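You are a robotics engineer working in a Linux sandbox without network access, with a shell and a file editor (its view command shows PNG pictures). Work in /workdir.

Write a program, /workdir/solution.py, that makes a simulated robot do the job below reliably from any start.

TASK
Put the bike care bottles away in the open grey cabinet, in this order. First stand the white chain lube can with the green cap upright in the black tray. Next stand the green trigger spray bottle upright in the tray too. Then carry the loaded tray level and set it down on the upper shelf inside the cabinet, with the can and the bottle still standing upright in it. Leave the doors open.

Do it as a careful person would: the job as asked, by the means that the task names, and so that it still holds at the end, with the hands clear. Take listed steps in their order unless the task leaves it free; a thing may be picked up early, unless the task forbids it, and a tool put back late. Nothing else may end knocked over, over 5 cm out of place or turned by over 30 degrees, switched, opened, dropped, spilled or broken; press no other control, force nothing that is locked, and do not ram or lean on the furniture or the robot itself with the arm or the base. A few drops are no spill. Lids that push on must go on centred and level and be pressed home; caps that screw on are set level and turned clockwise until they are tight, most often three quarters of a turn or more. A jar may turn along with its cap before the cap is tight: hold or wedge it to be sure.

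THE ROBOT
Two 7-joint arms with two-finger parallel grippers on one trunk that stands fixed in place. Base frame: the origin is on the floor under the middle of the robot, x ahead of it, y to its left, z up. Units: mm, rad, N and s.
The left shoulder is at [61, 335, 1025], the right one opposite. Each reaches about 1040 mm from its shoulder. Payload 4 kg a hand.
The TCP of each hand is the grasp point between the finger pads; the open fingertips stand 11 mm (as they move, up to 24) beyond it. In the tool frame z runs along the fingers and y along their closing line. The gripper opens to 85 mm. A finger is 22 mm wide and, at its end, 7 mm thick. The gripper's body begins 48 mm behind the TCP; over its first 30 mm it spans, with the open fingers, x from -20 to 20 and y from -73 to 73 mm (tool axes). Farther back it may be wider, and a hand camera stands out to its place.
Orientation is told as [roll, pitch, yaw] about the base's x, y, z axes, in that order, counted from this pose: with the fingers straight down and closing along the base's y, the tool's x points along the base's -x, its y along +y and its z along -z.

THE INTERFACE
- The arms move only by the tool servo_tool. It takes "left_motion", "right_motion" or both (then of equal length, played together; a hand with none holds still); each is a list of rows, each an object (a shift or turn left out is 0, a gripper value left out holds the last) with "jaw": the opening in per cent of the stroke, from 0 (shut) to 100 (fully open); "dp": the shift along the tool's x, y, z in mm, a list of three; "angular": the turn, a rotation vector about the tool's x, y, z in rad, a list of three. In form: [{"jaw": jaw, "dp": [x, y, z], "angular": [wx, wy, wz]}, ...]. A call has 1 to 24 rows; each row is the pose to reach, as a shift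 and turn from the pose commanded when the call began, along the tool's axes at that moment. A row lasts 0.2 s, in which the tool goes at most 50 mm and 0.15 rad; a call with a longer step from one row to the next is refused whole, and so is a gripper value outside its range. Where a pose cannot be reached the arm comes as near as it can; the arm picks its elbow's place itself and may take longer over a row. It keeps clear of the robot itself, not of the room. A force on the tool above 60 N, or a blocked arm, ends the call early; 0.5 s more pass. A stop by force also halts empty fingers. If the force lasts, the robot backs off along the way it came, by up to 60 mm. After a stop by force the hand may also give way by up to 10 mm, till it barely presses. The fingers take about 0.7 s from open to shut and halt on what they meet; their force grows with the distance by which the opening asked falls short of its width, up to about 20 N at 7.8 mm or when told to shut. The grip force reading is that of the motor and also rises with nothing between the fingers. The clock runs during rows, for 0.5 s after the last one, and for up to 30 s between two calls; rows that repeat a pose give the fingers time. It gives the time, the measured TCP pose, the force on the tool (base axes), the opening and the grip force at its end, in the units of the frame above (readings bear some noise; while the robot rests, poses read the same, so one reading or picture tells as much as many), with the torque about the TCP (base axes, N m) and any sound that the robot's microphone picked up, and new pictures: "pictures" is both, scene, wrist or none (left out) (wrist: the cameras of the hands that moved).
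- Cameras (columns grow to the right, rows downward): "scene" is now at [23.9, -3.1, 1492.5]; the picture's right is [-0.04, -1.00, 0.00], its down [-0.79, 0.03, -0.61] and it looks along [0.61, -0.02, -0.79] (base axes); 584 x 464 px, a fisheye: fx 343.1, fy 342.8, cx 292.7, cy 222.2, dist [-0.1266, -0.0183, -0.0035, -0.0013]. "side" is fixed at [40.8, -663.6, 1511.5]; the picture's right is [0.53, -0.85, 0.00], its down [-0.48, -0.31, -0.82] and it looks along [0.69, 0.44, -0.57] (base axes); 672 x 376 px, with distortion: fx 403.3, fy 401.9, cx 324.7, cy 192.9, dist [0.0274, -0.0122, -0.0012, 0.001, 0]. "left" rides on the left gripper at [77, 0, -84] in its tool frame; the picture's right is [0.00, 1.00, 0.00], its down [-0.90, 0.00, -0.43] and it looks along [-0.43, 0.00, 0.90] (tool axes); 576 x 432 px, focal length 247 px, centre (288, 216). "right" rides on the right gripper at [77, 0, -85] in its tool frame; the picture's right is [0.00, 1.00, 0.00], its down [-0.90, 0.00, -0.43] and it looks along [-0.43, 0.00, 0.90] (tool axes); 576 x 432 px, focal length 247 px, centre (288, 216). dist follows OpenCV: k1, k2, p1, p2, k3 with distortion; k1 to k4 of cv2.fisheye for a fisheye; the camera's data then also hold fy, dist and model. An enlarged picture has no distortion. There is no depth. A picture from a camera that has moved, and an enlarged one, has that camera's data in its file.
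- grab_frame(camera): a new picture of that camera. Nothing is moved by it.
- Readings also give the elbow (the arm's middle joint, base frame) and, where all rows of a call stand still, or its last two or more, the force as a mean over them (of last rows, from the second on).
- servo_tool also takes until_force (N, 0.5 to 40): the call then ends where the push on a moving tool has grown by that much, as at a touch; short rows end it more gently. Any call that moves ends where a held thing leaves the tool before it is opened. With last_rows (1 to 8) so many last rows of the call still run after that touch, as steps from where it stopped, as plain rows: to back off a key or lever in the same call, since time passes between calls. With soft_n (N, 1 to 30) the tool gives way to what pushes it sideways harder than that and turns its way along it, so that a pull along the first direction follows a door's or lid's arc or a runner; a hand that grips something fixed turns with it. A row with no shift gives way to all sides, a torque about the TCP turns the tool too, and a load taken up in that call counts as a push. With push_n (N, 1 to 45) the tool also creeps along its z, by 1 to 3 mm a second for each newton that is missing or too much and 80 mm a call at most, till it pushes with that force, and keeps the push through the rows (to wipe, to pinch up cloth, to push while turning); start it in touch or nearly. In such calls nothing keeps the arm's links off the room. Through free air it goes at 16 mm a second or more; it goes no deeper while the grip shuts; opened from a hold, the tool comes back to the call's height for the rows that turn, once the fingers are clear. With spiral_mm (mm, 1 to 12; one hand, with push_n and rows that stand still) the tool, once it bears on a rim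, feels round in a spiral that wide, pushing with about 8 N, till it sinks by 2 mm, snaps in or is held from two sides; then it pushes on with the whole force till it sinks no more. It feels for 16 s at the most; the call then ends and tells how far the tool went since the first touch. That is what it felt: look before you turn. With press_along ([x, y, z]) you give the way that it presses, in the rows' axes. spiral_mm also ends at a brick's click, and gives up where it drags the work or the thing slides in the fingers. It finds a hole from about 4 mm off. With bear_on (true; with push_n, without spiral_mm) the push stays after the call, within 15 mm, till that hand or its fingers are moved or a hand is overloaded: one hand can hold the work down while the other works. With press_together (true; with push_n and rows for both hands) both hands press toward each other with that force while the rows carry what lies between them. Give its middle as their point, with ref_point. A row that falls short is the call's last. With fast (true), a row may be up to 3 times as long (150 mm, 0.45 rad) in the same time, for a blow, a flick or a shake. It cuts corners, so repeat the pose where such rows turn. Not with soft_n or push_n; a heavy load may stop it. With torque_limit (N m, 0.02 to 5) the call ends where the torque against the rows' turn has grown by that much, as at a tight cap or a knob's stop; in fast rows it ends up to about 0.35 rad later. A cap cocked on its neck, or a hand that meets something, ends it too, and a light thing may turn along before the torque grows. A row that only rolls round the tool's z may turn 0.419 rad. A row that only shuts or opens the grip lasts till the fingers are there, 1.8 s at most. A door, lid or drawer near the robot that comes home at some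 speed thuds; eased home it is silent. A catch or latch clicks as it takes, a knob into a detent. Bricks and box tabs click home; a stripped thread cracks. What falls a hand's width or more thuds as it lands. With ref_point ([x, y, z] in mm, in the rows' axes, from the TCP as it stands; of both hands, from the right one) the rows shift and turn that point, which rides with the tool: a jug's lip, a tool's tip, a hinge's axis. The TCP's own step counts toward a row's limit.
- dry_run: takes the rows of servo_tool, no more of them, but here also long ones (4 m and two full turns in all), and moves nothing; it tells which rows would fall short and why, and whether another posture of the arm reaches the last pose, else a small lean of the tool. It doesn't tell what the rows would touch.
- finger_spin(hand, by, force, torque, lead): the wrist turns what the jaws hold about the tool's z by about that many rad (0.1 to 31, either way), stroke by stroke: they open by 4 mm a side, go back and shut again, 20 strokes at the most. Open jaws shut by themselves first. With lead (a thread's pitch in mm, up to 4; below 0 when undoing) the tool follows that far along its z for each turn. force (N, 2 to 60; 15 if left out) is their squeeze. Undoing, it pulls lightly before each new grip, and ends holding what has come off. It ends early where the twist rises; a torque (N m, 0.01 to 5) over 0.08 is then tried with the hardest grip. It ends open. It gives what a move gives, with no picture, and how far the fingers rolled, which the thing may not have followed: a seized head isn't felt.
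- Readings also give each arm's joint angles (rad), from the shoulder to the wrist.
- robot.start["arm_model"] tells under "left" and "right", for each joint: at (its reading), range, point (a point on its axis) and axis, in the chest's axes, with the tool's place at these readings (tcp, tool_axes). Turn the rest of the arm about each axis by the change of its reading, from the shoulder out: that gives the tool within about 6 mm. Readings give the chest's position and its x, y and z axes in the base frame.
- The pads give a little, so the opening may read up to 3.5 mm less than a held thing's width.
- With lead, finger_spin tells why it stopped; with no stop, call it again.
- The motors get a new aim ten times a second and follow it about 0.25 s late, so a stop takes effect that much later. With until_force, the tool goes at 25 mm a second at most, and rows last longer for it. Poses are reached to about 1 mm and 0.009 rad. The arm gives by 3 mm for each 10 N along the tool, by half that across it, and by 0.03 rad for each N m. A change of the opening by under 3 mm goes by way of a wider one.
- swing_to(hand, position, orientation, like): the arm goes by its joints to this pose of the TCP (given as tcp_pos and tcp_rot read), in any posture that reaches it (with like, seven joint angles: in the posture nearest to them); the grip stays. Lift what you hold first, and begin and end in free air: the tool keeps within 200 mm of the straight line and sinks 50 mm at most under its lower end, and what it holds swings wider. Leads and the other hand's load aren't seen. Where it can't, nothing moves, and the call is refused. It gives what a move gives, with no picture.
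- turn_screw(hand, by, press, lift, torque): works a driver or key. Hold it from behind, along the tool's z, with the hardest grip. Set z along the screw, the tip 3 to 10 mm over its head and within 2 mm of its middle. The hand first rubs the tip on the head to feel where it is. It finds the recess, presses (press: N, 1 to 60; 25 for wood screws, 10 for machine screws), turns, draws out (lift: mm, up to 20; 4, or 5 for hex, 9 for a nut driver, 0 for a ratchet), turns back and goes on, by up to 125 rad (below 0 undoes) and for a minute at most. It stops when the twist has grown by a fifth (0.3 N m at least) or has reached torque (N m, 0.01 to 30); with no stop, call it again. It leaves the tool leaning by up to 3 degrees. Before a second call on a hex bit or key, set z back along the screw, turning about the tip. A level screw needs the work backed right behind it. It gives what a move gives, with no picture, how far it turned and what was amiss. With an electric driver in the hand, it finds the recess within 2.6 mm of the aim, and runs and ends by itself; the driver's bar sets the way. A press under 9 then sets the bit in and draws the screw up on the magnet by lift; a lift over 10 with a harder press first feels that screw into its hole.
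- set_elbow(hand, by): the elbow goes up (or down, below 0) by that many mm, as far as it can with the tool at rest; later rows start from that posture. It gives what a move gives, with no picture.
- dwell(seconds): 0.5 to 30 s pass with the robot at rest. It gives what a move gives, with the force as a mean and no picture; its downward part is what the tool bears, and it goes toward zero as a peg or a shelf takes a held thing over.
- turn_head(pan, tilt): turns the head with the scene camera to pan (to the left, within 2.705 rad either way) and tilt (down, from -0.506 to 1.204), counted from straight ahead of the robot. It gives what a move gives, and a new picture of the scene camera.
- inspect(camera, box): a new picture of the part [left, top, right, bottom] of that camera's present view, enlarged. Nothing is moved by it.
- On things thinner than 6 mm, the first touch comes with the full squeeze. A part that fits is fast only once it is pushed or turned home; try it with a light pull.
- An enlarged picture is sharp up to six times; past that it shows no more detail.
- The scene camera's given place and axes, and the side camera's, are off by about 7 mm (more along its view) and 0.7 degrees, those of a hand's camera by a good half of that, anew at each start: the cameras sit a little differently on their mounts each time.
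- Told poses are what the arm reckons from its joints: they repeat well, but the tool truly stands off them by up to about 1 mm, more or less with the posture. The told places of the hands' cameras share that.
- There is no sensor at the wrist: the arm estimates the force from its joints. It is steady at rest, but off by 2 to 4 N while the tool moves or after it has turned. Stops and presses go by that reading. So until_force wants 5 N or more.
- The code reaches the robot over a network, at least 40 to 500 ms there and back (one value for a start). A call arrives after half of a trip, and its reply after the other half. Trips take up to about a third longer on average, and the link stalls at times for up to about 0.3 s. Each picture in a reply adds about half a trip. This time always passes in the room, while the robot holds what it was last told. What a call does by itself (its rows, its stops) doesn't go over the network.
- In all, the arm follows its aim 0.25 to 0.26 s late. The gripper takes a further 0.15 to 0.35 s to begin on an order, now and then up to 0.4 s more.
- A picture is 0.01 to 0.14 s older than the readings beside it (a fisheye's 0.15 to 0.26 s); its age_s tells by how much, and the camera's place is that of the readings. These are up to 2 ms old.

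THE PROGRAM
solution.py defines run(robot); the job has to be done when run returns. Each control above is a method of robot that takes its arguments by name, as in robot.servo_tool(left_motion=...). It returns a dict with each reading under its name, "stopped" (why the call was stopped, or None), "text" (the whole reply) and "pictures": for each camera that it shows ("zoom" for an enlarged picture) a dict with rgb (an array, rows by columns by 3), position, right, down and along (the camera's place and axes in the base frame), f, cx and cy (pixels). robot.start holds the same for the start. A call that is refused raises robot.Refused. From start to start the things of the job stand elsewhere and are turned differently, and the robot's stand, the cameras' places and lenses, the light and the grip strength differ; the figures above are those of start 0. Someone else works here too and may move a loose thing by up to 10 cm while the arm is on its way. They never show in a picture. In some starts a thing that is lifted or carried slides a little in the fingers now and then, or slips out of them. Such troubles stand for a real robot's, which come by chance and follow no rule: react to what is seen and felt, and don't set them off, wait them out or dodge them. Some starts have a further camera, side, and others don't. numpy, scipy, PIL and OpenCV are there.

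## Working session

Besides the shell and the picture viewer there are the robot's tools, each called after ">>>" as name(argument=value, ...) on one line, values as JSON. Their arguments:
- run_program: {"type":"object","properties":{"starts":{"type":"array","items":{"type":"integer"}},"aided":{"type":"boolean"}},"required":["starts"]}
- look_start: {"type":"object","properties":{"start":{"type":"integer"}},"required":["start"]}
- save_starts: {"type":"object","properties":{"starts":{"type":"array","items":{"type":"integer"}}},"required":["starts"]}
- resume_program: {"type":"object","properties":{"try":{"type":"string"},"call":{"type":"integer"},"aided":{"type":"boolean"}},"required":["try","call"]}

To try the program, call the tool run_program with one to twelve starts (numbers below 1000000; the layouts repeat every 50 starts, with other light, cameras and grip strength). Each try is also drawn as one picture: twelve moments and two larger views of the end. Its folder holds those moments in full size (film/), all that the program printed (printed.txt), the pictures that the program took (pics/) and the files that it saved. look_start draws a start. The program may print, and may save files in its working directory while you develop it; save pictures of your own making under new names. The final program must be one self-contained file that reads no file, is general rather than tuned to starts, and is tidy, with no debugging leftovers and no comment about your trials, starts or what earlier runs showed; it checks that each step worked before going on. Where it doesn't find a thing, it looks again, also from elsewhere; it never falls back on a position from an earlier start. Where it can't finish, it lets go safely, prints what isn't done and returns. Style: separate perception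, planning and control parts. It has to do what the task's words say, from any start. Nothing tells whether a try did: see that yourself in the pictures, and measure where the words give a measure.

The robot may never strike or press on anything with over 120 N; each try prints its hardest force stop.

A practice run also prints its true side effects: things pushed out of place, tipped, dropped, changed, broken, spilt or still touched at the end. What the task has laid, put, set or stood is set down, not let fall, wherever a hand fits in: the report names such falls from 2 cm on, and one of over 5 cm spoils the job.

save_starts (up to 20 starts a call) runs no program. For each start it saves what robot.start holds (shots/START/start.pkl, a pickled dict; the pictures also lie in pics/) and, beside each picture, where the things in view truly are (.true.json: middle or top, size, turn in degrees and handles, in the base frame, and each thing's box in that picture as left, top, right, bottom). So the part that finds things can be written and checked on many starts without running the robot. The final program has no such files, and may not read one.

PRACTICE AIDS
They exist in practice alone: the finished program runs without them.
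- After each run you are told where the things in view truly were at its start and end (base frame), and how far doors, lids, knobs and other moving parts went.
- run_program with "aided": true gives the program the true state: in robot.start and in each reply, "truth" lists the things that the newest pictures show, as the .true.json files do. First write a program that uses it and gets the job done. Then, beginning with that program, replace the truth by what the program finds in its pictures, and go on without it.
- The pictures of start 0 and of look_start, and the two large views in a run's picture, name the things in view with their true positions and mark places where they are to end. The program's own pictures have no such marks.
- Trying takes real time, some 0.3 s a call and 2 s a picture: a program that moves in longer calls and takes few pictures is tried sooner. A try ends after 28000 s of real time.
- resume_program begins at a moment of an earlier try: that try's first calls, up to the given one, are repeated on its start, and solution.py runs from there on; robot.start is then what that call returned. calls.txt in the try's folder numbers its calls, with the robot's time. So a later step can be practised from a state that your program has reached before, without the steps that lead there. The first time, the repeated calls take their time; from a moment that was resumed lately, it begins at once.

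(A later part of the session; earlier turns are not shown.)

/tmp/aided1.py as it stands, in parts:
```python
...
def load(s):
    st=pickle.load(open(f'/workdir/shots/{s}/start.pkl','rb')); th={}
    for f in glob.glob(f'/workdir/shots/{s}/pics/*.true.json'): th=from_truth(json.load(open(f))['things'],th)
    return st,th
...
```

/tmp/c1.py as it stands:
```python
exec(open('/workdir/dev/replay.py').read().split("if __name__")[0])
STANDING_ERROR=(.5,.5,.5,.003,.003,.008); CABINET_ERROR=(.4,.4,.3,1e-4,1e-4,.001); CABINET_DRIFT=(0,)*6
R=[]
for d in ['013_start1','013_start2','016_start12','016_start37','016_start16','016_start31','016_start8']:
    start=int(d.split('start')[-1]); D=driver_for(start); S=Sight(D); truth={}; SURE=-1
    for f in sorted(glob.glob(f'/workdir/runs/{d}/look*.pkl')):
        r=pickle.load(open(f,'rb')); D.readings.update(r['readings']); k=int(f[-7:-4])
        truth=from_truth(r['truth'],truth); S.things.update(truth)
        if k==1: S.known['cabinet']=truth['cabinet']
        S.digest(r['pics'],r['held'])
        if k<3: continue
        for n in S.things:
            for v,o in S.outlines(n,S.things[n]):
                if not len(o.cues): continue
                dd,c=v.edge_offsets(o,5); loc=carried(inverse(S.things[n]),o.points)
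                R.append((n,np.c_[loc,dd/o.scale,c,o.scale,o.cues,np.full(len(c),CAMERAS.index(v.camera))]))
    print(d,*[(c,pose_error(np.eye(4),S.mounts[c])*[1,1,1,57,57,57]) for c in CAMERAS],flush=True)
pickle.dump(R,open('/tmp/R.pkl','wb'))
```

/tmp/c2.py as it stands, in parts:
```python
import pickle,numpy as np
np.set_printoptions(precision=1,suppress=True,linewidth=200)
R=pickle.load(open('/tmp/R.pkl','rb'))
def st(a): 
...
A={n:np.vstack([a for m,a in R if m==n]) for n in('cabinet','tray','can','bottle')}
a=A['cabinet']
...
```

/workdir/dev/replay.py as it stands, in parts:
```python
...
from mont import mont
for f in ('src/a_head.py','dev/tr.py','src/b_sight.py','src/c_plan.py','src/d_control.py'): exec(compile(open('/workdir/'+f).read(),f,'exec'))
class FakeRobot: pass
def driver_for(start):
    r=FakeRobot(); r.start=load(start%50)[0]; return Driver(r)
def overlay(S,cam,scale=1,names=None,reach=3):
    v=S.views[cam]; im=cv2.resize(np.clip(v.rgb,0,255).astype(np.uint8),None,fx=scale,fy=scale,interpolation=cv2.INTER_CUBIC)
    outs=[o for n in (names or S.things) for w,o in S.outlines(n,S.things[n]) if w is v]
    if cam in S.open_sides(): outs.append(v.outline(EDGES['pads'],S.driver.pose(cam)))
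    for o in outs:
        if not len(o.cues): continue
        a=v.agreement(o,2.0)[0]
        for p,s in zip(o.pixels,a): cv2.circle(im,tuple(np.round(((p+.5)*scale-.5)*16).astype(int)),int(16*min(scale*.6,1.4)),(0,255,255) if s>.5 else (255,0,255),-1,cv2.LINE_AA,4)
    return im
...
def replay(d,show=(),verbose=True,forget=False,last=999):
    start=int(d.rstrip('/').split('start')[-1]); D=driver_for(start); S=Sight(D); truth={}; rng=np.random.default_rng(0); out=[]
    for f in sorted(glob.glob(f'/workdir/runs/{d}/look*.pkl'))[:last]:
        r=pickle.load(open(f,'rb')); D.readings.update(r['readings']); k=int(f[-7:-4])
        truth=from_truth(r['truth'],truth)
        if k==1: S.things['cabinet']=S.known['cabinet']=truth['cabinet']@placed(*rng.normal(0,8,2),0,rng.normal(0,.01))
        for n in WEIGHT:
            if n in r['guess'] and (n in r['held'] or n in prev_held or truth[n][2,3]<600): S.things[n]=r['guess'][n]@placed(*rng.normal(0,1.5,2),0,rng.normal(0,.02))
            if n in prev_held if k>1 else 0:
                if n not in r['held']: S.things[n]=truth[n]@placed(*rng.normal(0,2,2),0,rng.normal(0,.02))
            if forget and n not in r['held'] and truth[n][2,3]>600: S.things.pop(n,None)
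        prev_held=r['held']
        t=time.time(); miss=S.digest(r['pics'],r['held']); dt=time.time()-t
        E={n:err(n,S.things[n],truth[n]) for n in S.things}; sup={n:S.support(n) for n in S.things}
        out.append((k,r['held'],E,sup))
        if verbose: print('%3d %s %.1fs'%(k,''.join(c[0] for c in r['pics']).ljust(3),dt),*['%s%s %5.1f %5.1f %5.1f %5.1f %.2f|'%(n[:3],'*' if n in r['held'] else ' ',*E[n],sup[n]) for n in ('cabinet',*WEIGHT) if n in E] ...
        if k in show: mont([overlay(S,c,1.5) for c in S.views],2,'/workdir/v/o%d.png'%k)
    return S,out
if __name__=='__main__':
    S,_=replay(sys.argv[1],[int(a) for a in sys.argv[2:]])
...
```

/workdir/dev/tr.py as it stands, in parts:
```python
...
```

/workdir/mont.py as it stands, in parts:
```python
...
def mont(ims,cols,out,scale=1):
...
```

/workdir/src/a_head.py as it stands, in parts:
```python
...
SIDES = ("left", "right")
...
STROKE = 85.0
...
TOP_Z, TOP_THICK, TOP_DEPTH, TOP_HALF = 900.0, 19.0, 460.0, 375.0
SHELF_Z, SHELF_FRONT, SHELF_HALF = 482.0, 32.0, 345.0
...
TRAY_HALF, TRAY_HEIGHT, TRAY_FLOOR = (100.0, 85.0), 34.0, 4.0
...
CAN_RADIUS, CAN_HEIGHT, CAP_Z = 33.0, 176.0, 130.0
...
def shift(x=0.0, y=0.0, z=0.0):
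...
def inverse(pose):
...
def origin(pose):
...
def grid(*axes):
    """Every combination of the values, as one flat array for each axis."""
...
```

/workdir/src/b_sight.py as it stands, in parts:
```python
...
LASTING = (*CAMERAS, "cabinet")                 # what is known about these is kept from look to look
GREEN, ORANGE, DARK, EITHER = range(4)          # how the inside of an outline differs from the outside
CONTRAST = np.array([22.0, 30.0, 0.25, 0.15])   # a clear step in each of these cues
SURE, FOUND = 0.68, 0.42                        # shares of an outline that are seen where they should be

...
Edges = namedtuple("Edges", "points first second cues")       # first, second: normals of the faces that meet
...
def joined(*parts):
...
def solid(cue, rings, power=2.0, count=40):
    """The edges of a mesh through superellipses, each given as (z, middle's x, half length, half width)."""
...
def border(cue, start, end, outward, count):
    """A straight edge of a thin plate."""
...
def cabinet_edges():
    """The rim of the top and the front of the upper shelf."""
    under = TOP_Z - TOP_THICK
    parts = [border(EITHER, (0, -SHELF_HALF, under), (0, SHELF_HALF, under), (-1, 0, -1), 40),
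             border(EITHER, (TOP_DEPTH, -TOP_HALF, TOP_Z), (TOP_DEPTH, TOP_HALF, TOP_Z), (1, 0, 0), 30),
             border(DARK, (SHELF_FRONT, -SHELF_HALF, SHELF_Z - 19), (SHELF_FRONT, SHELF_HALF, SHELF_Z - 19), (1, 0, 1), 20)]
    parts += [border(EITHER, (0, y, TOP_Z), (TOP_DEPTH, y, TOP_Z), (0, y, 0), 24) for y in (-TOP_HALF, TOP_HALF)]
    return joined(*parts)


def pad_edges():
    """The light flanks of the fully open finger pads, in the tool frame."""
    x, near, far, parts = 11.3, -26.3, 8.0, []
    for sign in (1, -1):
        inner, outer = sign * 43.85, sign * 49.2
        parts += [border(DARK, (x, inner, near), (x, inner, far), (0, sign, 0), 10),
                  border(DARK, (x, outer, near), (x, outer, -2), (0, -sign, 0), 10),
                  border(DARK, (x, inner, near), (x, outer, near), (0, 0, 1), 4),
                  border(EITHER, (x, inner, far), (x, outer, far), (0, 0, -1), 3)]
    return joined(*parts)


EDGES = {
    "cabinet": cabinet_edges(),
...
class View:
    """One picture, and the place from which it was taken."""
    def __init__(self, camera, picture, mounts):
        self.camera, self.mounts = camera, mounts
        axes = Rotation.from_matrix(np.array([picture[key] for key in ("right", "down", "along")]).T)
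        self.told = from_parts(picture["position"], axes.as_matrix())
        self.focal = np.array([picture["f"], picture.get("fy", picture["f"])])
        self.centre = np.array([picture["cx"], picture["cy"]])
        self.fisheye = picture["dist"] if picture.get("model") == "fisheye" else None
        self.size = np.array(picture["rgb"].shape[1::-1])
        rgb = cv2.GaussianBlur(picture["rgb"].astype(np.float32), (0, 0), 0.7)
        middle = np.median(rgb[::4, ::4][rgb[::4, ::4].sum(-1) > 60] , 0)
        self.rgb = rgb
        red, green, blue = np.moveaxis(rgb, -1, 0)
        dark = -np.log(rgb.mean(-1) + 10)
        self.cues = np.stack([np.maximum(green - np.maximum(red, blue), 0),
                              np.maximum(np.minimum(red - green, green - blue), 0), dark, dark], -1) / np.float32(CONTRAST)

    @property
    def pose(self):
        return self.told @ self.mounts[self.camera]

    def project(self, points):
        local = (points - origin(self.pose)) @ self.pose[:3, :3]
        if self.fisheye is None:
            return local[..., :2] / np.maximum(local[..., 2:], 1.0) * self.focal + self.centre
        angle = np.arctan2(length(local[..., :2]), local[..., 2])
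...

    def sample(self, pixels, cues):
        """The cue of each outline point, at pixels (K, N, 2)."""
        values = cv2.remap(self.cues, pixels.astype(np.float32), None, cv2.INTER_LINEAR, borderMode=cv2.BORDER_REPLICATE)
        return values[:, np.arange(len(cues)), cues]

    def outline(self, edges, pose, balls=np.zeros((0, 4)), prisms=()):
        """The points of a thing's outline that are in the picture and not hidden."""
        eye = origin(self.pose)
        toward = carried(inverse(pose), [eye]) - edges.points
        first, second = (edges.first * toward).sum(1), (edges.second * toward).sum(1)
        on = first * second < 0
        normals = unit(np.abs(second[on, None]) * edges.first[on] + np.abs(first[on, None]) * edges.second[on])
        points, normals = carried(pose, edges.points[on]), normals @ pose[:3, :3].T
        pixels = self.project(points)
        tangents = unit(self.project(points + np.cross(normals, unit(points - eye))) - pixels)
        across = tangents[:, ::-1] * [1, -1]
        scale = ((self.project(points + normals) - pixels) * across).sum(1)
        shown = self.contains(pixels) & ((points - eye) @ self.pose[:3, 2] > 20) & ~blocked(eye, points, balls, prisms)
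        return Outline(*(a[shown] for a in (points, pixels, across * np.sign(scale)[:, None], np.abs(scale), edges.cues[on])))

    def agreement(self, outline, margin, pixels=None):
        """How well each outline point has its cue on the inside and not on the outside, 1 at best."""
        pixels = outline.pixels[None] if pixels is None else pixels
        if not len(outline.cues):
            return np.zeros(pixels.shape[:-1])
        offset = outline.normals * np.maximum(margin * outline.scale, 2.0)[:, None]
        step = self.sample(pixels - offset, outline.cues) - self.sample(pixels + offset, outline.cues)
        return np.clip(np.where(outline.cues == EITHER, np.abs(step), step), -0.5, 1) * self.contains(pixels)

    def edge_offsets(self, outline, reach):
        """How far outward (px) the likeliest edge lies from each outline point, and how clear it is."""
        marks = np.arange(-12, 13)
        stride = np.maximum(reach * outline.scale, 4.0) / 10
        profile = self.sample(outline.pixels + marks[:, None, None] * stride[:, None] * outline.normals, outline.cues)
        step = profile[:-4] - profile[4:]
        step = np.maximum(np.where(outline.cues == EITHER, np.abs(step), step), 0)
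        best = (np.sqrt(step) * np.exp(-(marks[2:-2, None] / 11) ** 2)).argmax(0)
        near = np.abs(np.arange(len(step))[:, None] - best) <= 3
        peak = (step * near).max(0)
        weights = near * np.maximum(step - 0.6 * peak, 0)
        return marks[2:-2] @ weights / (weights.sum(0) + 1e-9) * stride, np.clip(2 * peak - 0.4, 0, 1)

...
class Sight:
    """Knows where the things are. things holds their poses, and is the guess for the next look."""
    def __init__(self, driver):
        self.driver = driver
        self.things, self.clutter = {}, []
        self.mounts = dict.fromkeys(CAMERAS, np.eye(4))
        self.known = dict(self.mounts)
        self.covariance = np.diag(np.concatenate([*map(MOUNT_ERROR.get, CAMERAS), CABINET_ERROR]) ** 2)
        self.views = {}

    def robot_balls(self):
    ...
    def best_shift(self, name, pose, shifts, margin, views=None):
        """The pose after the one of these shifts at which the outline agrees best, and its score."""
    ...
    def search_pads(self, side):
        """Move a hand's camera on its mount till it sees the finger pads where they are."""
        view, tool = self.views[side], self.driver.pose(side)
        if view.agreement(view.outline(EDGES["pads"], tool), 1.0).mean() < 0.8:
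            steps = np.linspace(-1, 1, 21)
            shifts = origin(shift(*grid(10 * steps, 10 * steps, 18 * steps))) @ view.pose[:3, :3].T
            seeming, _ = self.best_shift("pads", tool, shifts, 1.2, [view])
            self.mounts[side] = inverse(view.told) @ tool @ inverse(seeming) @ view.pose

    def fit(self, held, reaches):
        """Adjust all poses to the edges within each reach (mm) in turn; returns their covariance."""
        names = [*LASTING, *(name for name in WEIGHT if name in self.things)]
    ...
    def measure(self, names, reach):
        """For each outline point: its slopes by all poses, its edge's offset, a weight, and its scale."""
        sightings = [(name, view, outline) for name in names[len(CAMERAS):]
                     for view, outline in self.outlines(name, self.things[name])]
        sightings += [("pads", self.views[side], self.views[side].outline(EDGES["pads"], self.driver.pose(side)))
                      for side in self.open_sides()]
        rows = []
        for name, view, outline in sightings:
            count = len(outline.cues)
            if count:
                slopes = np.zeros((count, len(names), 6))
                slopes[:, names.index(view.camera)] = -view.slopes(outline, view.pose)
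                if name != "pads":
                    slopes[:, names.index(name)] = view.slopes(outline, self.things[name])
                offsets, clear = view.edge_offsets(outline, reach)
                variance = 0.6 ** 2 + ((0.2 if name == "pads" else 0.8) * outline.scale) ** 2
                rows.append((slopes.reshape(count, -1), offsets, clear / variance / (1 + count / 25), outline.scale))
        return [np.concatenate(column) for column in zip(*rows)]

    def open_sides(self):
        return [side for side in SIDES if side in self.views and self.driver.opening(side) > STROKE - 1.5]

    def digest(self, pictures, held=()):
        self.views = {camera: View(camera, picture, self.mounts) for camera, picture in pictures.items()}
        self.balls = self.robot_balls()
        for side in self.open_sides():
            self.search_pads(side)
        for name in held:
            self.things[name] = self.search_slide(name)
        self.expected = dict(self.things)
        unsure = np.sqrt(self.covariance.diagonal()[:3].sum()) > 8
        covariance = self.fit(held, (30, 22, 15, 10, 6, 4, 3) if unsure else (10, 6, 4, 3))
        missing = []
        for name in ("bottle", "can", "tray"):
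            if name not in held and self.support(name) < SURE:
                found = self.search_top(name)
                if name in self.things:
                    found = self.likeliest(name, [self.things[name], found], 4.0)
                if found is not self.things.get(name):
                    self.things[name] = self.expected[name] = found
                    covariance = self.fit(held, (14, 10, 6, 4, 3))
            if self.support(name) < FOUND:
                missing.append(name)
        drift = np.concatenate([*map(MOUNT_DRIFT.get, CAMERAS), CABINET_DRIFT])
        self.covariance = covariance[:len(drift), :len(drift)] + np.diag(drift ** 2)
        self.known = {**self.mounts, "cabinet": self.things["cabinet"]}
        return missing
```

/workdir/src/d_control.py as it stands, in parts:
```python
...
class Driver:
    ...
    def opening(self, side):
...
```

View /workdir/v/a.png

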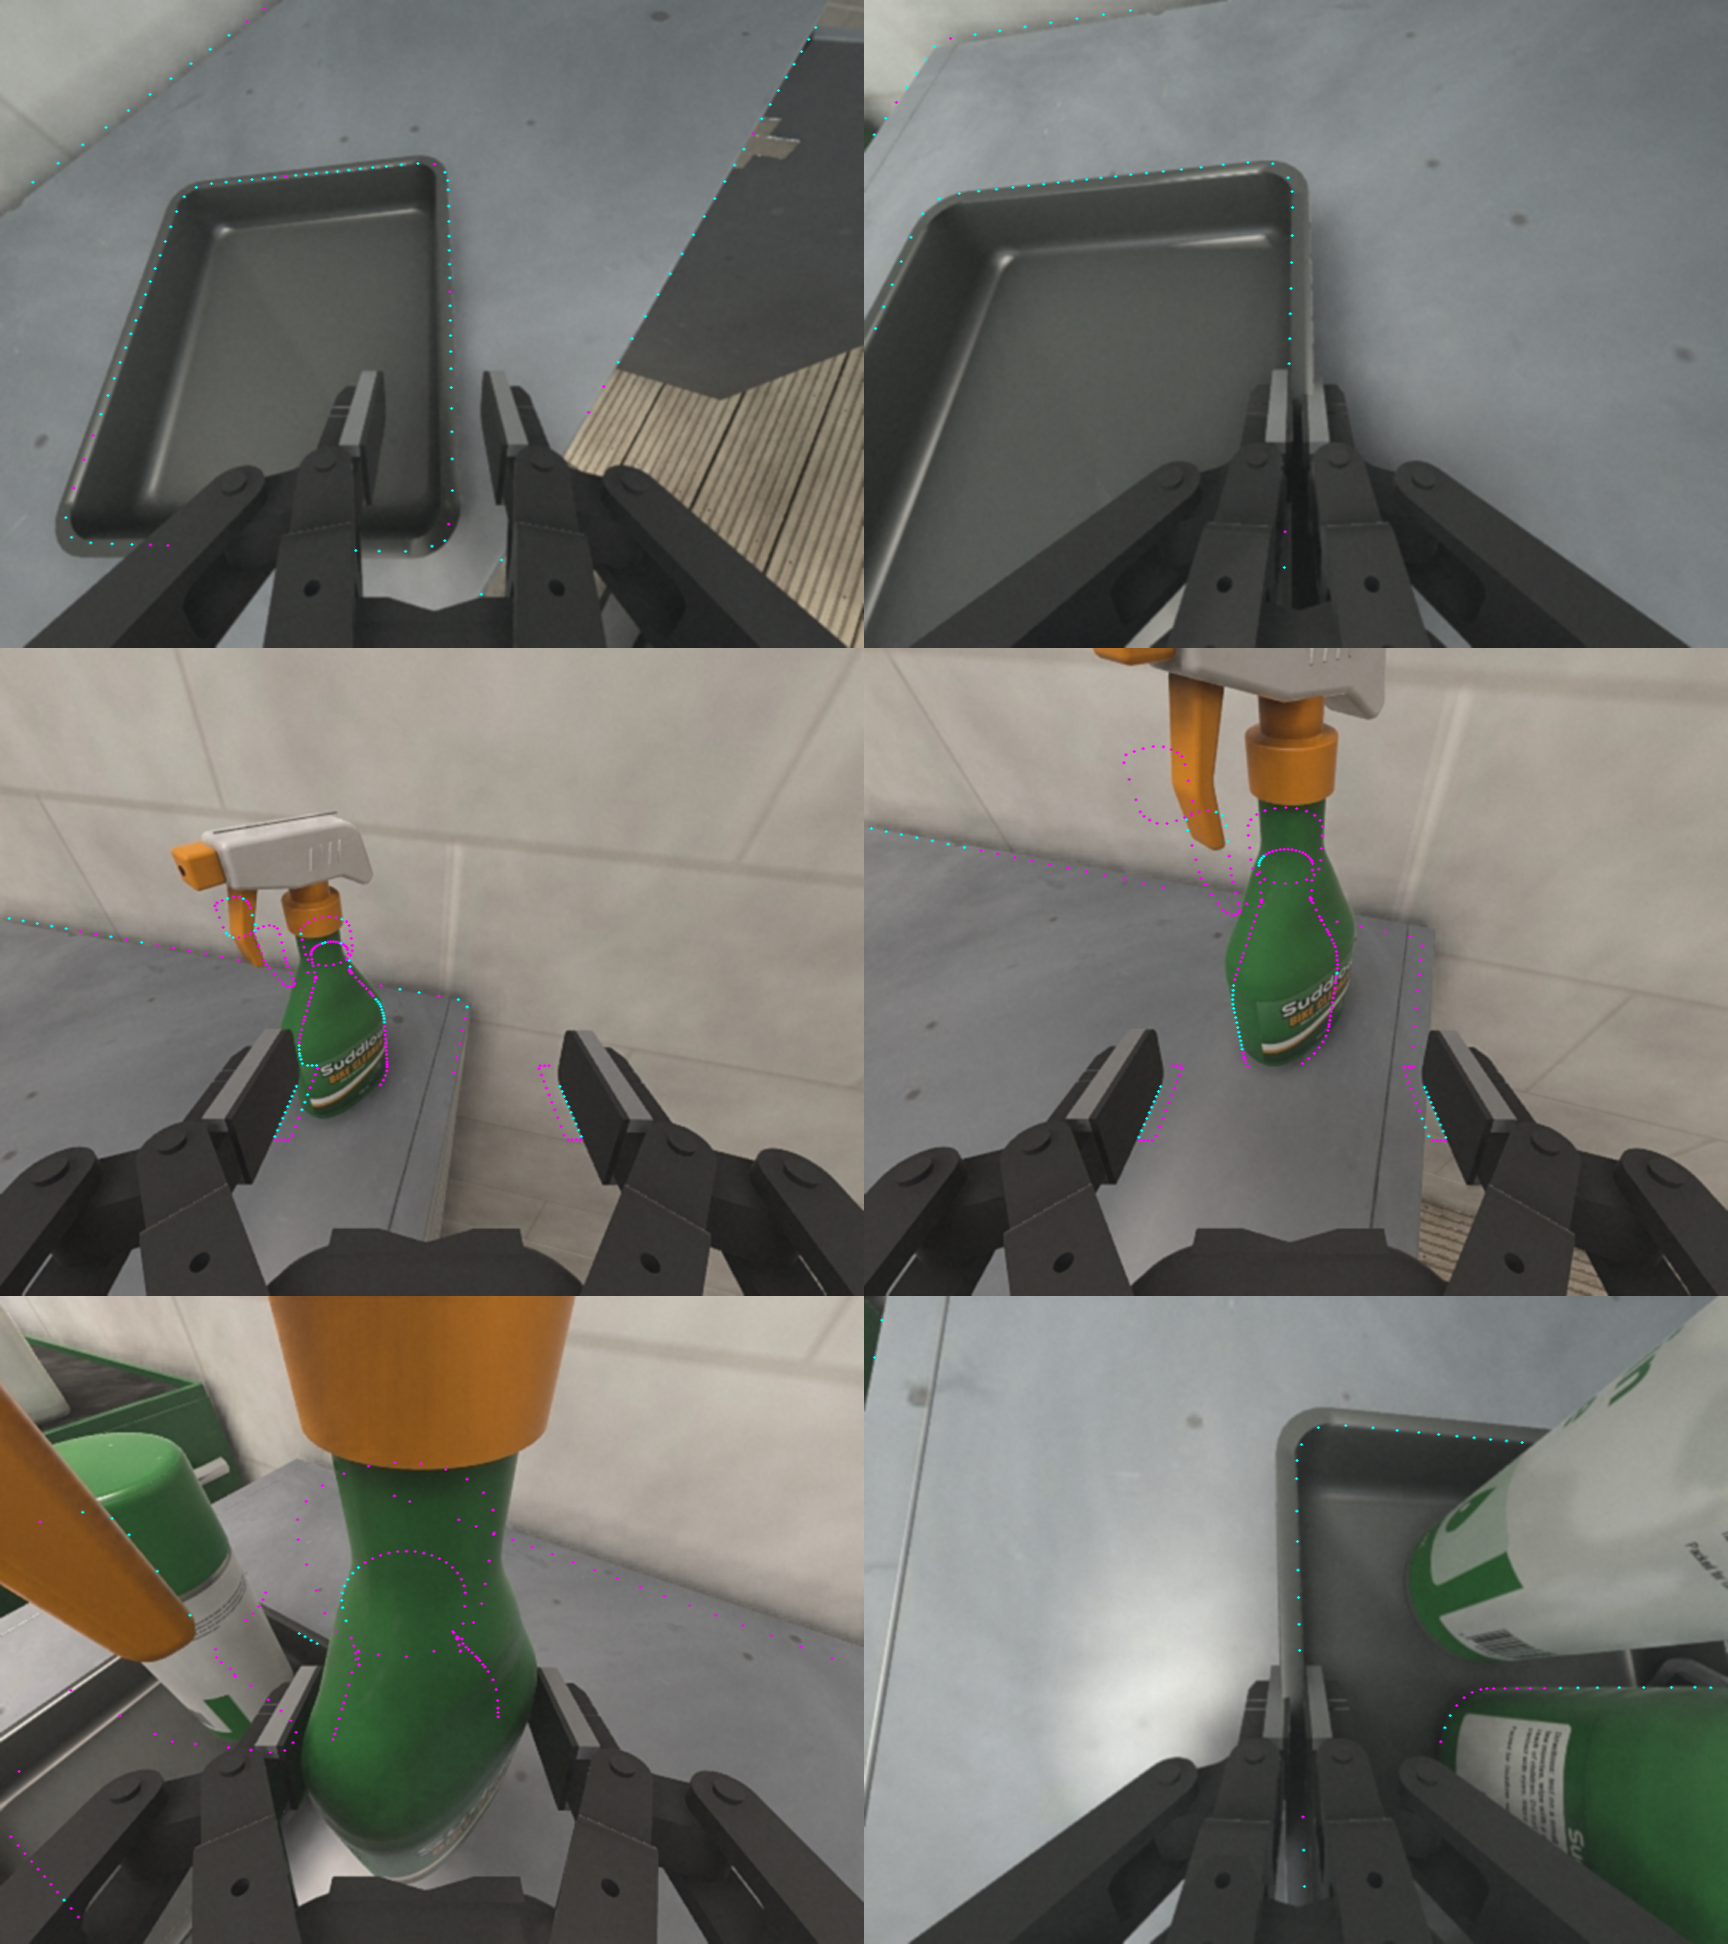

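```bash
cd /workdir && cat > /tmp/c5.py <<'E'
exec(open('/workdir/dev/replay.py').read().split("if __name__")[0])
ims=[]
for d,k,c in (('016_start16',4,'left'),('013_start2',4,'right'),('016_start12',-2,'right'),('016_start37',-1,'left'),('013_start2',1,'scene')):
    f=sorted(glob.glob(f'runs/{d}/look*.pkl'))[k-1 if k>0 else k]; r=pickle.load(open(f,'rb'))
    rgb=cv2.GaussianBlur(r['pics'][c]['rgb'].astype(np.float32),(0,0),.7)[:432]; L=np.log(rgb+10)
    ch=L[...,2]-(L[...,0]+L[...,1])/2; lum=L.mean(-1)
    g=lambda a,lo,hi: np.repeat(np.clip((a-lo)/(hi-lo)*255,0,255).astype(np.uint8)[...,None],3,2)
    m=np.median(ch)
    ims+=[rgb.astype(np.uint8),g(ch,m-.2,m+.1),g(lum+4*(ch-m),3.2,5.6)]
mont(ims,3,'v/a.png',0.75)
E
python /tmp/c5.py
```

```text
(no output)
```

View /workdir/v/a.png

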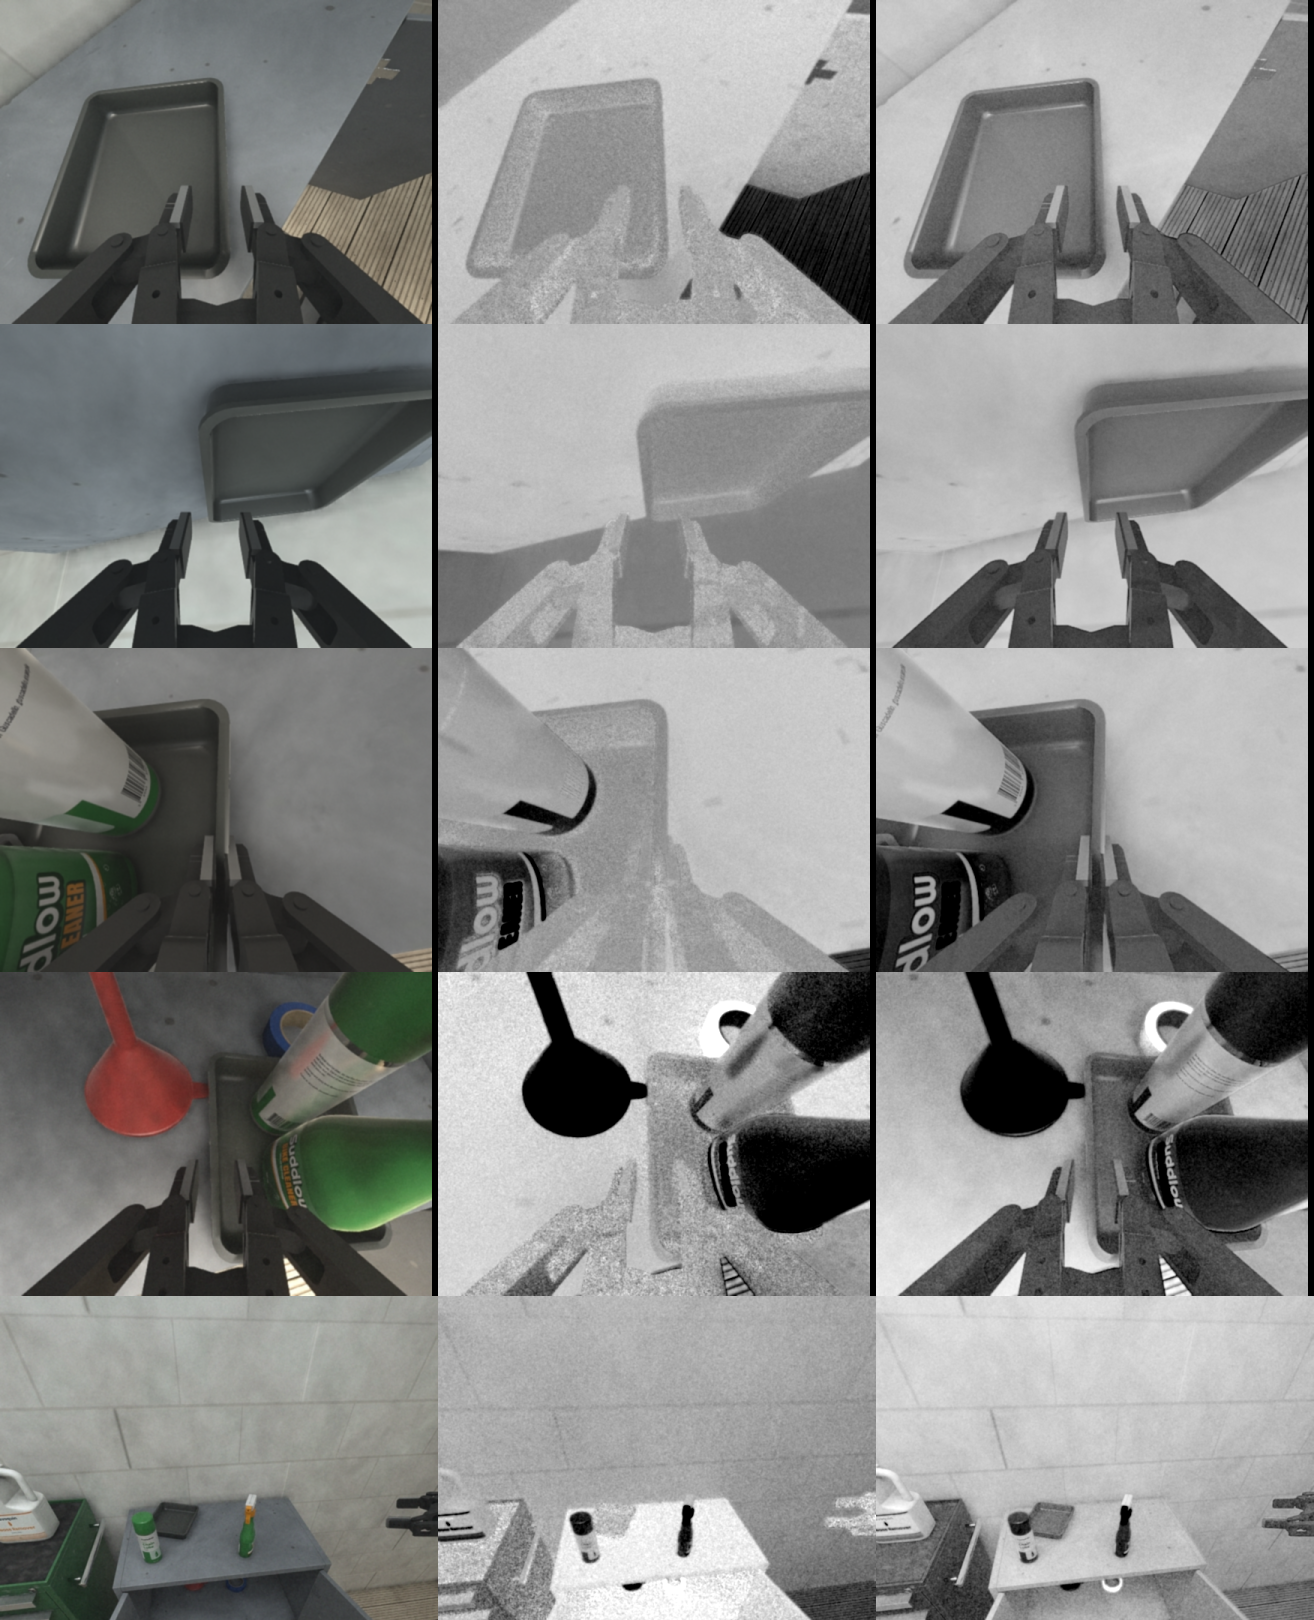

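```bash
cd /workdir && python - <<'E'
p='src/b_sight.py'; s=open(p).read()
s=s.replace('''GREEN, ORANGE, DARK, EITHER = range(4)          # how the inside of an outline differs from the outside
CONTRAST = np.array([22.0, 30.0, 0.25, 0.15])   # a clear step in each of these cues
''','''# How the inside of an outline differs from the outside, and a clear step in each of these cues.
# The cabinet's paint is a bluish grey, against which the tray is dark and yellowish.
GREEN, ORANGE, LIGHT, BLUISH, DRAB = range(5)
CONTRAST = (22.0, 30.0, 0.15, 0.05, 0.3)
''')
s=s.replace('''    parts = [border(EITHER, (0, -SHELF_HALF, under), (0, SHELF_HALF, under), (-1, 0, -1), 40),
             border(EITHER, (TOP_DEPTH, -TOP_HALF, TOP_Z), (TOP_DEPTH, TOP_HALF, TOP_Z), (1, 0, 0), 30),
             border(DARK, (SHELF_FRONT, -SHELF_HALF, SHELF_Z - 19), (SHELF_FRONT, SHELF_HALF, SHELF_Z - 19), (1, 0, 1), 20)]
    parts += [border(EITHER, (0, y, TOP_Z), (TOP_DEPTH, y, TOP_Z), (0, y, 0), 24) for y in (-TOP_HALF, TOP_HALF)]
''','''    parts = [border(LIGHT, (x, -SHELF_HALF, z - TOP_THICK), (x, SHELF_HALF, z - TOP_THICK), (-1, 0, -1), count)
             for x, z, count in ((0, TOP_Z, 40), (SHELF_FRONT, SHELF_Z, 20))]
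    parts += [border(BLUISH, (0, y, TOP_Z), (TOP_DEPTH, y, TOP_Z), (0, y, 0), 24) for y in (-TOP_HALF, TOP_HALF)]
    parts += [border(BLUISH, (TOP_DEPTH, -TOP_HALF, TOP_Z), (TOP_DEPTH, TOP_HALF, TOP_Z), (1, 0, 0), 30)]
''').replace("    under = TOP_Z - TOP_THICK\n","")
a=s.index("        parts += [border(DARK, (x, inner, near)"); b=s.index("    return joined(*parts)",a)
s=s[:a]+'''        parts += [border(LIGHT, (x, inner, near), (x, inner, far), (0, -sign, 0), 12),
                  border(LIGHT, (x, outer, near), (x, outer, -2), (0, sign, 0), 10),
                  border(LIGHT, (x, inner, near), (x, outer, near), (0, 0, -1), 5)]
'''+s[b:]
a=s.index("EDGES = {"); b=s.index("YAWS =")
s=s[:a]+'''def bottle_edges():
    """The green body, less its labels and its joint to the collar, and the orange collar, trigger and nozzle."""
    body = solid(GREEN, [(0, 0, 35, 21), (4, 0, 40.5, 26), (75, 0, 40.7, 26), (87, 0, 38.4, 24.3), (103, 0, 30.4, 20),
                         (118, 0, 22.8, 17.7), (132, 0, 15.6, 14.8), (140, 0, 12.6, 12.6), (160, 0, 12.3, 12.3)], 2.2)
    x, _, z = body.points.T
    bare = (z < 158) & ((z > 66) | (np.abs(x) > 34))
    return joined(Edges(*(a[bare] for a in body)),
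                  solid(ORANGE, [(163, 0, 16, 16), (180, 0, 16, 16)], count=20),
                  solid(ORANGE, [(156, 34, 3, 5), (175, 38, 5, 6), (198, 38, 6, 6)], 4, 12),
                  solid(ORANGE, [(206, 51, 7, 7.5), (221, 51, 7, 7.5)], 4, 16))


EDGES = {
    "cabinet": cabinet_edges(), "pads": pad_edges(), "bottle": bottle_edges(),
    "tray": solid(DRAB, [(0, 0, 90, 75), (TRAY_HEIGHT - 2, 0, *TRAY_HALF), (TRAY_HEIGHT, 0, *TRAY_HALF)], 16, 80),
    "can": solid(GREEN, [(CAP_Z, 0, 32.7, 32.7), (170, 0, 32.2, 32.2), (174, 0, 31, 31), (CAN_HEIGHT, 0, 27, 27)])}
'''+s[b:]
a=s.index("        middle = np.median"); b=s.index("    @property")
s=s[:a]+'''        self.rgb = rgb
        red, green, blue = np.moveaxis(rgb, -1, 0)
        light = np.log(rgb.mean(-1) + 15)
        tint = np.log(blue + 15) - light
        usual = np.median(tint[light > 3.5])
        bluish = 1.5 * np.clip(tint - usual, -0.1, 0.1)
        cues = (np.maximum(green - np.maximum(red, blue), 0), np.maximum(np.minimum(red - green, green - blue), 0),
                light, bluish, -5 * bluish - 0.5 * light)
        self.cues = [np.float32(cue / contrast) for cue, contrast in zip(cues, CONTRAST)]

'''+s[b:]
a=s.index("    def sample("); b=s.index("    def outline(")
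s=s[:a]+'''    def sample(self, pixels, cues):
        """The cue of each outline point, at pixels (K, N, 2)."""
        values = np.zeros(pixels.shape[:-1])
        for cue in np.unique(cues):
            values[:, cues == cue] = cv2.remap(self.cues[cue], np.float32(pixels[:, cues == cue]), None,
                                               cv2.INTER_LINEAR, borderMode=cv2.BORDER_REPLICATE)
        return values

'''+s[b:]
s=s.replace("np.clip(np.where(outline.cues == EITHER, np.abs(step), step), -0.5, 1)","np.clip(step, -0.5, 1)")
s=s.replace('''        profile = self.sample(outline.pixels + marks[:, None, None] * stride[:, None] * outline.normals, outline.cues)
        step = profile[:-4] - profile[4:]
        step = np.maximum(np.where(outline.cues == EITHER, np.abs(step), step), 0)
''','''        line = outline.pixels + marks[:, None, None] * stride[:, None] * outline.normals
        profile = np.mean([self.sample(line + side * outline.normals[:, ::-1] * [1, -1], outline.cues)
                           for side in (-1.5, 0, 1.5)], 0)
        step = np.maximum(profile[:-4] - profile[4:], 0)
''')
s=s.replace('''        if view.agreement(view.outline(EDGES["pads"], tool), 1.0).mean() < 0.8:
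            steps = np.linspace(-1, 1, 21)
            shifts = origin(shift(*grid(10 * steps, 10 * steps, 18 * steps))) @ view.pose[:3, :3].T
            seeming, _ = self.best_shift("pads", tool, shifts, 1.2, [view])
            self.mounts[side] = inverse(view.told) @ tool @ inverse(seeming) @ view.pose
''','''        steps = np.linspace(-1, 1, 21)
        shifts = origin(shift(*grid(10 * steps, 10 * steps, 18 * steps))) @ view.pose[:3, :3].T
        seeming, _ = self.best_shift("pads", tool, shifts, 1.2, [view])
        if view.agreement(view.outline(EDGES["pads"], seeming), 1.2).mean() > 0.85:
            self.mounts[side] = inverse(view.told) @ tool @ inverse(seeming) @ view.pose
            self.pads_found.add(side)
''').replace('''        for side in self.open_sides():
            self.search_pads(side)''','''        for side in self.open_sides() - self.pads_found:
            self.search_pads(side)''').replace("for side in self.open_sides()]","for side in self.open_sides() & self.pads_found]")
s=s.replace("return [side for side in SIDES if side in self.views and self.driver.opening(side) > STROKE - 1.5]","return {side for side in SIDES if side in self.views and self.driver.opening(side) > STROKE - 1.5}")
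s=s.replace("        self.views = {}\n","        self.views, self.pads_found = {}, set()\n")
s=s.replace("offsets, clear = view.edge_offsets(outline, reach)","offsets, clear = view.edge_offsets(outline, 2.0 if name == \"pads\" else reach)")
s=s.replace("SURE, FOUND = 0.68, 0.42","SURE, FOUND = 0.62, 0.42")
open(p,'w').write(s)
p='dev/replay.py'; s=open(p).read()
s=s.replace("D=driver_for(start); S=Sight(D); truth={}; rng","D=driver_for(start); S=Sight(D); prime(S,start); truth={}; rng")
s=s.replace("def overlay(","""def prime(S,start):
    st=S.driver.robot.start; S.views={c:View(c,st['pictures'][c],S.mounts) for c in SIDES}
    for h in SIDES: S.search_pads(h)
def overlay(""")
open(p,'w').write(s)
E
sed -i 's/S=Sight(D); truth/S=Sight(D); prime(S,start); truth/' /tmp/c1.py
python - <<'E'
s=open('/tmp/c2.py').read()
s+='''
a=A['bottle']; a=a[(a[:,6]==1)]
for nm,m,c in (('collar',a[:,0]<20,0),('trig',(a[:,0]>20)&(a[:,2]<200),38),('noz',a[:,2]>200,51)):
    b=a[m&(a[:,5]>.6)]
    for z in np.unique((b[:,2]//8)):
        q=b[b[:,2]//8==z]; c=(q[:,0].max()+q[:,0].min())/2; w=(q[:,0].max()-q[:,0].min())/2
        print(nm,z*8,'back',st(q[q[:,0]<c-.7*w]),'side',st(q[np.abs(q[:,0]-c)<=.7*w]),'front',st(q[q[:,0]>c+.7*w]))
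'''
open('/tmp/c2.py','w').write(s)
E
python /tmp/c1.py; python /tmp/c2.py
```

```text
013_start1 ('scene', array([-0.03,  7.33,  9.21,  0.26,  0.23,  0.15])) ('left', array([ 0.16, -1.59, -0.82,  0.08,  0.19,  0.12])) ('right', array([ 2.4 , -3.97, -5.23, -0.24,  0.86,  0.05]))
013_start2 ('scene', array([ 1.3 ,  4.16,  0.03,  0.62,  0.49, -0.68])) ('left', array([ 4.14,  2.63,  0.56,  0.06, -0.62,  0.38])) ('right', array([-1.53, -2.92, -1.11, -0.1 ,  0.19, -0.4 ]))
016_start12 ('scene', array([ 2.62, 10.54,  4.75,  0.14,  0.44, -0.52])) ('left', array([-3.24,  1.97,  0.67,  0.19, -0.06,  0.13])) ('right', array([-3.07, -1.22, 13.64, -0.3 ,  0.83, -0.01]))
016_start37 ('scene', array([ 4.2 ,  1.43,  2.1 , -0.31,  0.98, -1.01])) ('left', array([-0.9 , -2.92, -4.69,  0.15, -0.06, -0.44])) ('right', array([ 2.16,  1.11, -3.  , -0.36,  0.08, -0.42]))
016_start16 ('scene', array([ 1.29, -6.62, 10.04,  0.11, -0.52, -0.15])) ('left', array([ 0.75,  0.32,  0.76, -0.02, -0.03,  0.17])) ('right', array([-1.57,  0.96,  0.15, -0.18,  0.26, -0.24]))
016_start31 ('scene', array([ 5.13,  8.37, 11.33,  0.49,  0.1 ,  0.15])) ('left', array([-0.84,  0.49, -1.31, -0.45,  0.24,  0.2 ])) ('right', array([-2.39,  2.38,  4.11, -0.69,  0.34,  0.36]))
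016_start8 ('scene', array([-3.  ,  1.  ,  4.  ,  0.49, -0.41, -0.29])) ('left', array([-0.45,  1.07, -0.81, -0.36,  0.41, -0.12])) ('right', array([ 3.75,  5.04,  7.78, -0.04,  0.28,  0.27]))
front    0.1/0.3( 99%)  -1.3/1.0( 95%)  -0.4/0.6( 96%)
back    -2.3/1.1( 43%)  -4.7/1.0( 34%)  -4.2/1.1( 45%)
left    -0.1/0.9( 88%)  -0.5/0.7( 25%)   1.2/2.1( 86%)
right   -0.1/0.6( 97%)   0.0/1.0( 83%)  -0.1/0.5( 92%)
shelf   -0.3/0.4( 99%)   0.1/1.2( 91%)  -0.6/2.3( 92%)
tray far: along x, diag, along y | near
  -1    1   0.1/0.7( 95%)   0.7/1.0( 89%)   0.2/1.4( 66%)   1.5/1.5( 40%)   1.0/1.0( 49%)   0.2/0.8( 38%)
   1   20                   1.5/0.9( 90%)   3.8/3.6( 28%)                   2.4/1.1( 40%)                
  20   31                   1.3/1.0( 91%)   3.5/0.9( 60%)                   1.9/1.2( 72%)                
  31   33   1.2/1.1( 88%)   1.4/1.4( 92%)   1.7/0.9( 93%)   0.8/1.1( 83%)   1.8/1.6( 82%)   1.9/1.3( 76%)
  33   35   0.7/1.3( 91%)   0.7/1.0( 95%)   1.0/1.1( 95%)   0.7/1.3( 88%)   1.0/2.3( 92%)   1.1/1.4( 87%)
can far: along x, diag, along y | near
 129  131  -1.1/0.5( 86%)  -1.2/0.5( 78%)  -1.5/0.7( 72%)  -0.2/0.4( 93%)  -0.2/0.3( 84%)  -0.2/0.3( 80%)
 131  150                  -1.5/1.0( 75%)  -1.2/0.5( 76%)  -0.2/0.2( 92%)  -0.2/0.4( 80%)  -0.2/0.2(100%)
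 150  169  -0.7/0.6( 91%)  -1.5/1.0( 84%)  -1.2/0.5( 92%)  -0.2/0.3( 96%)  -0.4/0.5( 92%)  -0.4/0.3( 99%)
 169  172  -0.8/0.9(100%)  -1.2/1.0( 90%)  -1.0/0.5( 93%)   0.0/0.4(100%)  -0.1/0.4( 96%)  -0.2/0.2( 97%)
 172  175  -0.1/0.4( 98%)  -0.3/0.5( 97%)  -0.7/0.5( 96%)  -0.1/0.3( 99%)  -0.1/0.2( 98%)   0.0/0.3( 97%)
 175  177  -0.1/0.6( 97%)  -0.5/0.5( 98%)  -0.8/0.5( 95%)  -0.1/0.4( 99%)  -0.0/0.2( 97%)  -0.0/0.1( 97%)
bottle far: along x, diag, along y | near
  -1    1  -2.5/0.5( 58%)                                                                                
   1    5  -1.7/0.7( 46%)  -1.4/0.8( 22%)                  -0.8/0.8( 41%)  -0.2/0.5( 34%)                
   5   20  -0.0/0.5( 41%)                                   0.2/0.2( 13%)                                
  20   40   0.2/0.6( 61%)   0.5/0.3( 24%)                   0.7/0.9( 33%)   0.5/0.6( 48%)                
  40   60   0.1/0.6( 63%)   0.7/0.4( 34%)                   0.5/0.9( 40%)   0.8/0.7( 43%)                
  60   74  -0.1/0.5( 74%)  -0.1/0.4( 72%)  -1.5/0.7( 85%)  -0.0/1.2( 50%)   0.9/0.7( 52%)   0.0/0.7( 53%)
  74   82  -0.4/0.5( 76%)  -0.1/0.4( 79%)  -1.2/0.7( 81%)   0.2/0.4( 57%)   0.9/0.7( 80%)  -0.2/0.6( 77%)
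  82   90  -0.6/0.7( 89%)  -0.1/0.4( 79%)  -1.3/0.8( 85%)  -0.0/0.3( 63%)   0.8/0.8( 94%)  -0.2/0.6( 96%)
  90   98  -0.5/0.7( 88%)  -0.1/0.5( 81%)  -1.5/0.6( 88%)   0.1/0.3( 64%)   0.5/0.6( 89%)  -0.3/0.6( 92%)
  98  106  -0.5/0.6( 87%)  -0.3/0.6( 79%)  -1.1/0.8( 93%)  -0.0/0.3( 67%)   0.1/0.6( 84%)  -0.5/0.5( 93%)
 106  114  -0.4/0.5( 79%)  -0.4/0.5( 81%)  -1.2/0.6( 96%)  -0.1/0.3( 64%)   0.0/0.5( 91%)  -0.6/0.3( 92%)
 114  122  -0.5/0.6( 89%)  -0.3/0.5( 86%)  -0.4/0.5( 89%)  -0.1/0.3( 62%)   0.1/0.3( 90%)   0.1/0.4( 93%)
 122  130  -0.8/0.7( 88%)  -0.3/0.4( 93%)  -0.2/0.8( 77%)  -0.2/0.4( 60%)  -0.0/0.3( 90%)   0.4/0.3( 92%)
 130  138  -0.4/0.5( 77%)  -0.3/0.5( 91%)  -0.4/3.4( 70%)                  -0.5/0.3( 87%)  -0.1/0.3( 90%)
 138  146  -0.1/0.3( 76%)  -0.1/0.8( 88%)   0.0/4.3( 58%)                   0.0/0.3( 92%)   0.1/0.5( 87%)
 146  155                  -0.7/1.0( 47%)  -1.1/4.7( 15%)                   0.0/0.3( 89%)  -0.0/1.5( 85%)
 155  163                                                                                                
collar 160.0 back   0.0/0.2( 90%) side   0.1/0.4( 87%) front   0.1/0.6( 87%)
collar 168.0 back                 side   0.1/0.6( 76%) front   0.1/0.3( 96%)
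collar 176.0 back   0.7/1.3( 40%) side   0.7/1.5( 33%) front  -0.0/0.3( 43%)
trig 152.0 back  -2.5/5.0( 47%) side   0.8/2.2( 53%) front   2.1/1.9( 78%)
trig 160.0 back  -4.8/0.3( 78%) side   2.4/3.0( 70%) front   4.8/0.2( 96%)
trig 168.0 back  -4.6/0.6( 88%) side   2.3/2.4( 60%) front   4.0/0.5(100%)
trig 176.0 back  -3.2/1.2( 78%) side   1.2/1.6( 75%) front   2.9/0.8(100%)
trig 184.0 back                 side   0.8/0.5( 77%) front                
trig 192.0 back  -0.0/1.8( 32%) side   1.1/1.3( 43%) front  -1.2/2.1( 33%)
noz 200.0 back                 side  -0.3/1.1( 75%) front  -0.9/0.7( 96%)
noz 208.0 back   1.0/0.7( 88%) side                 front   0.4/0.4( 96%)
noz 216.0 back   0.2/0.7( 98%) side   0.5/0.8( 84%) front   0.4/0.6( 77%)
```

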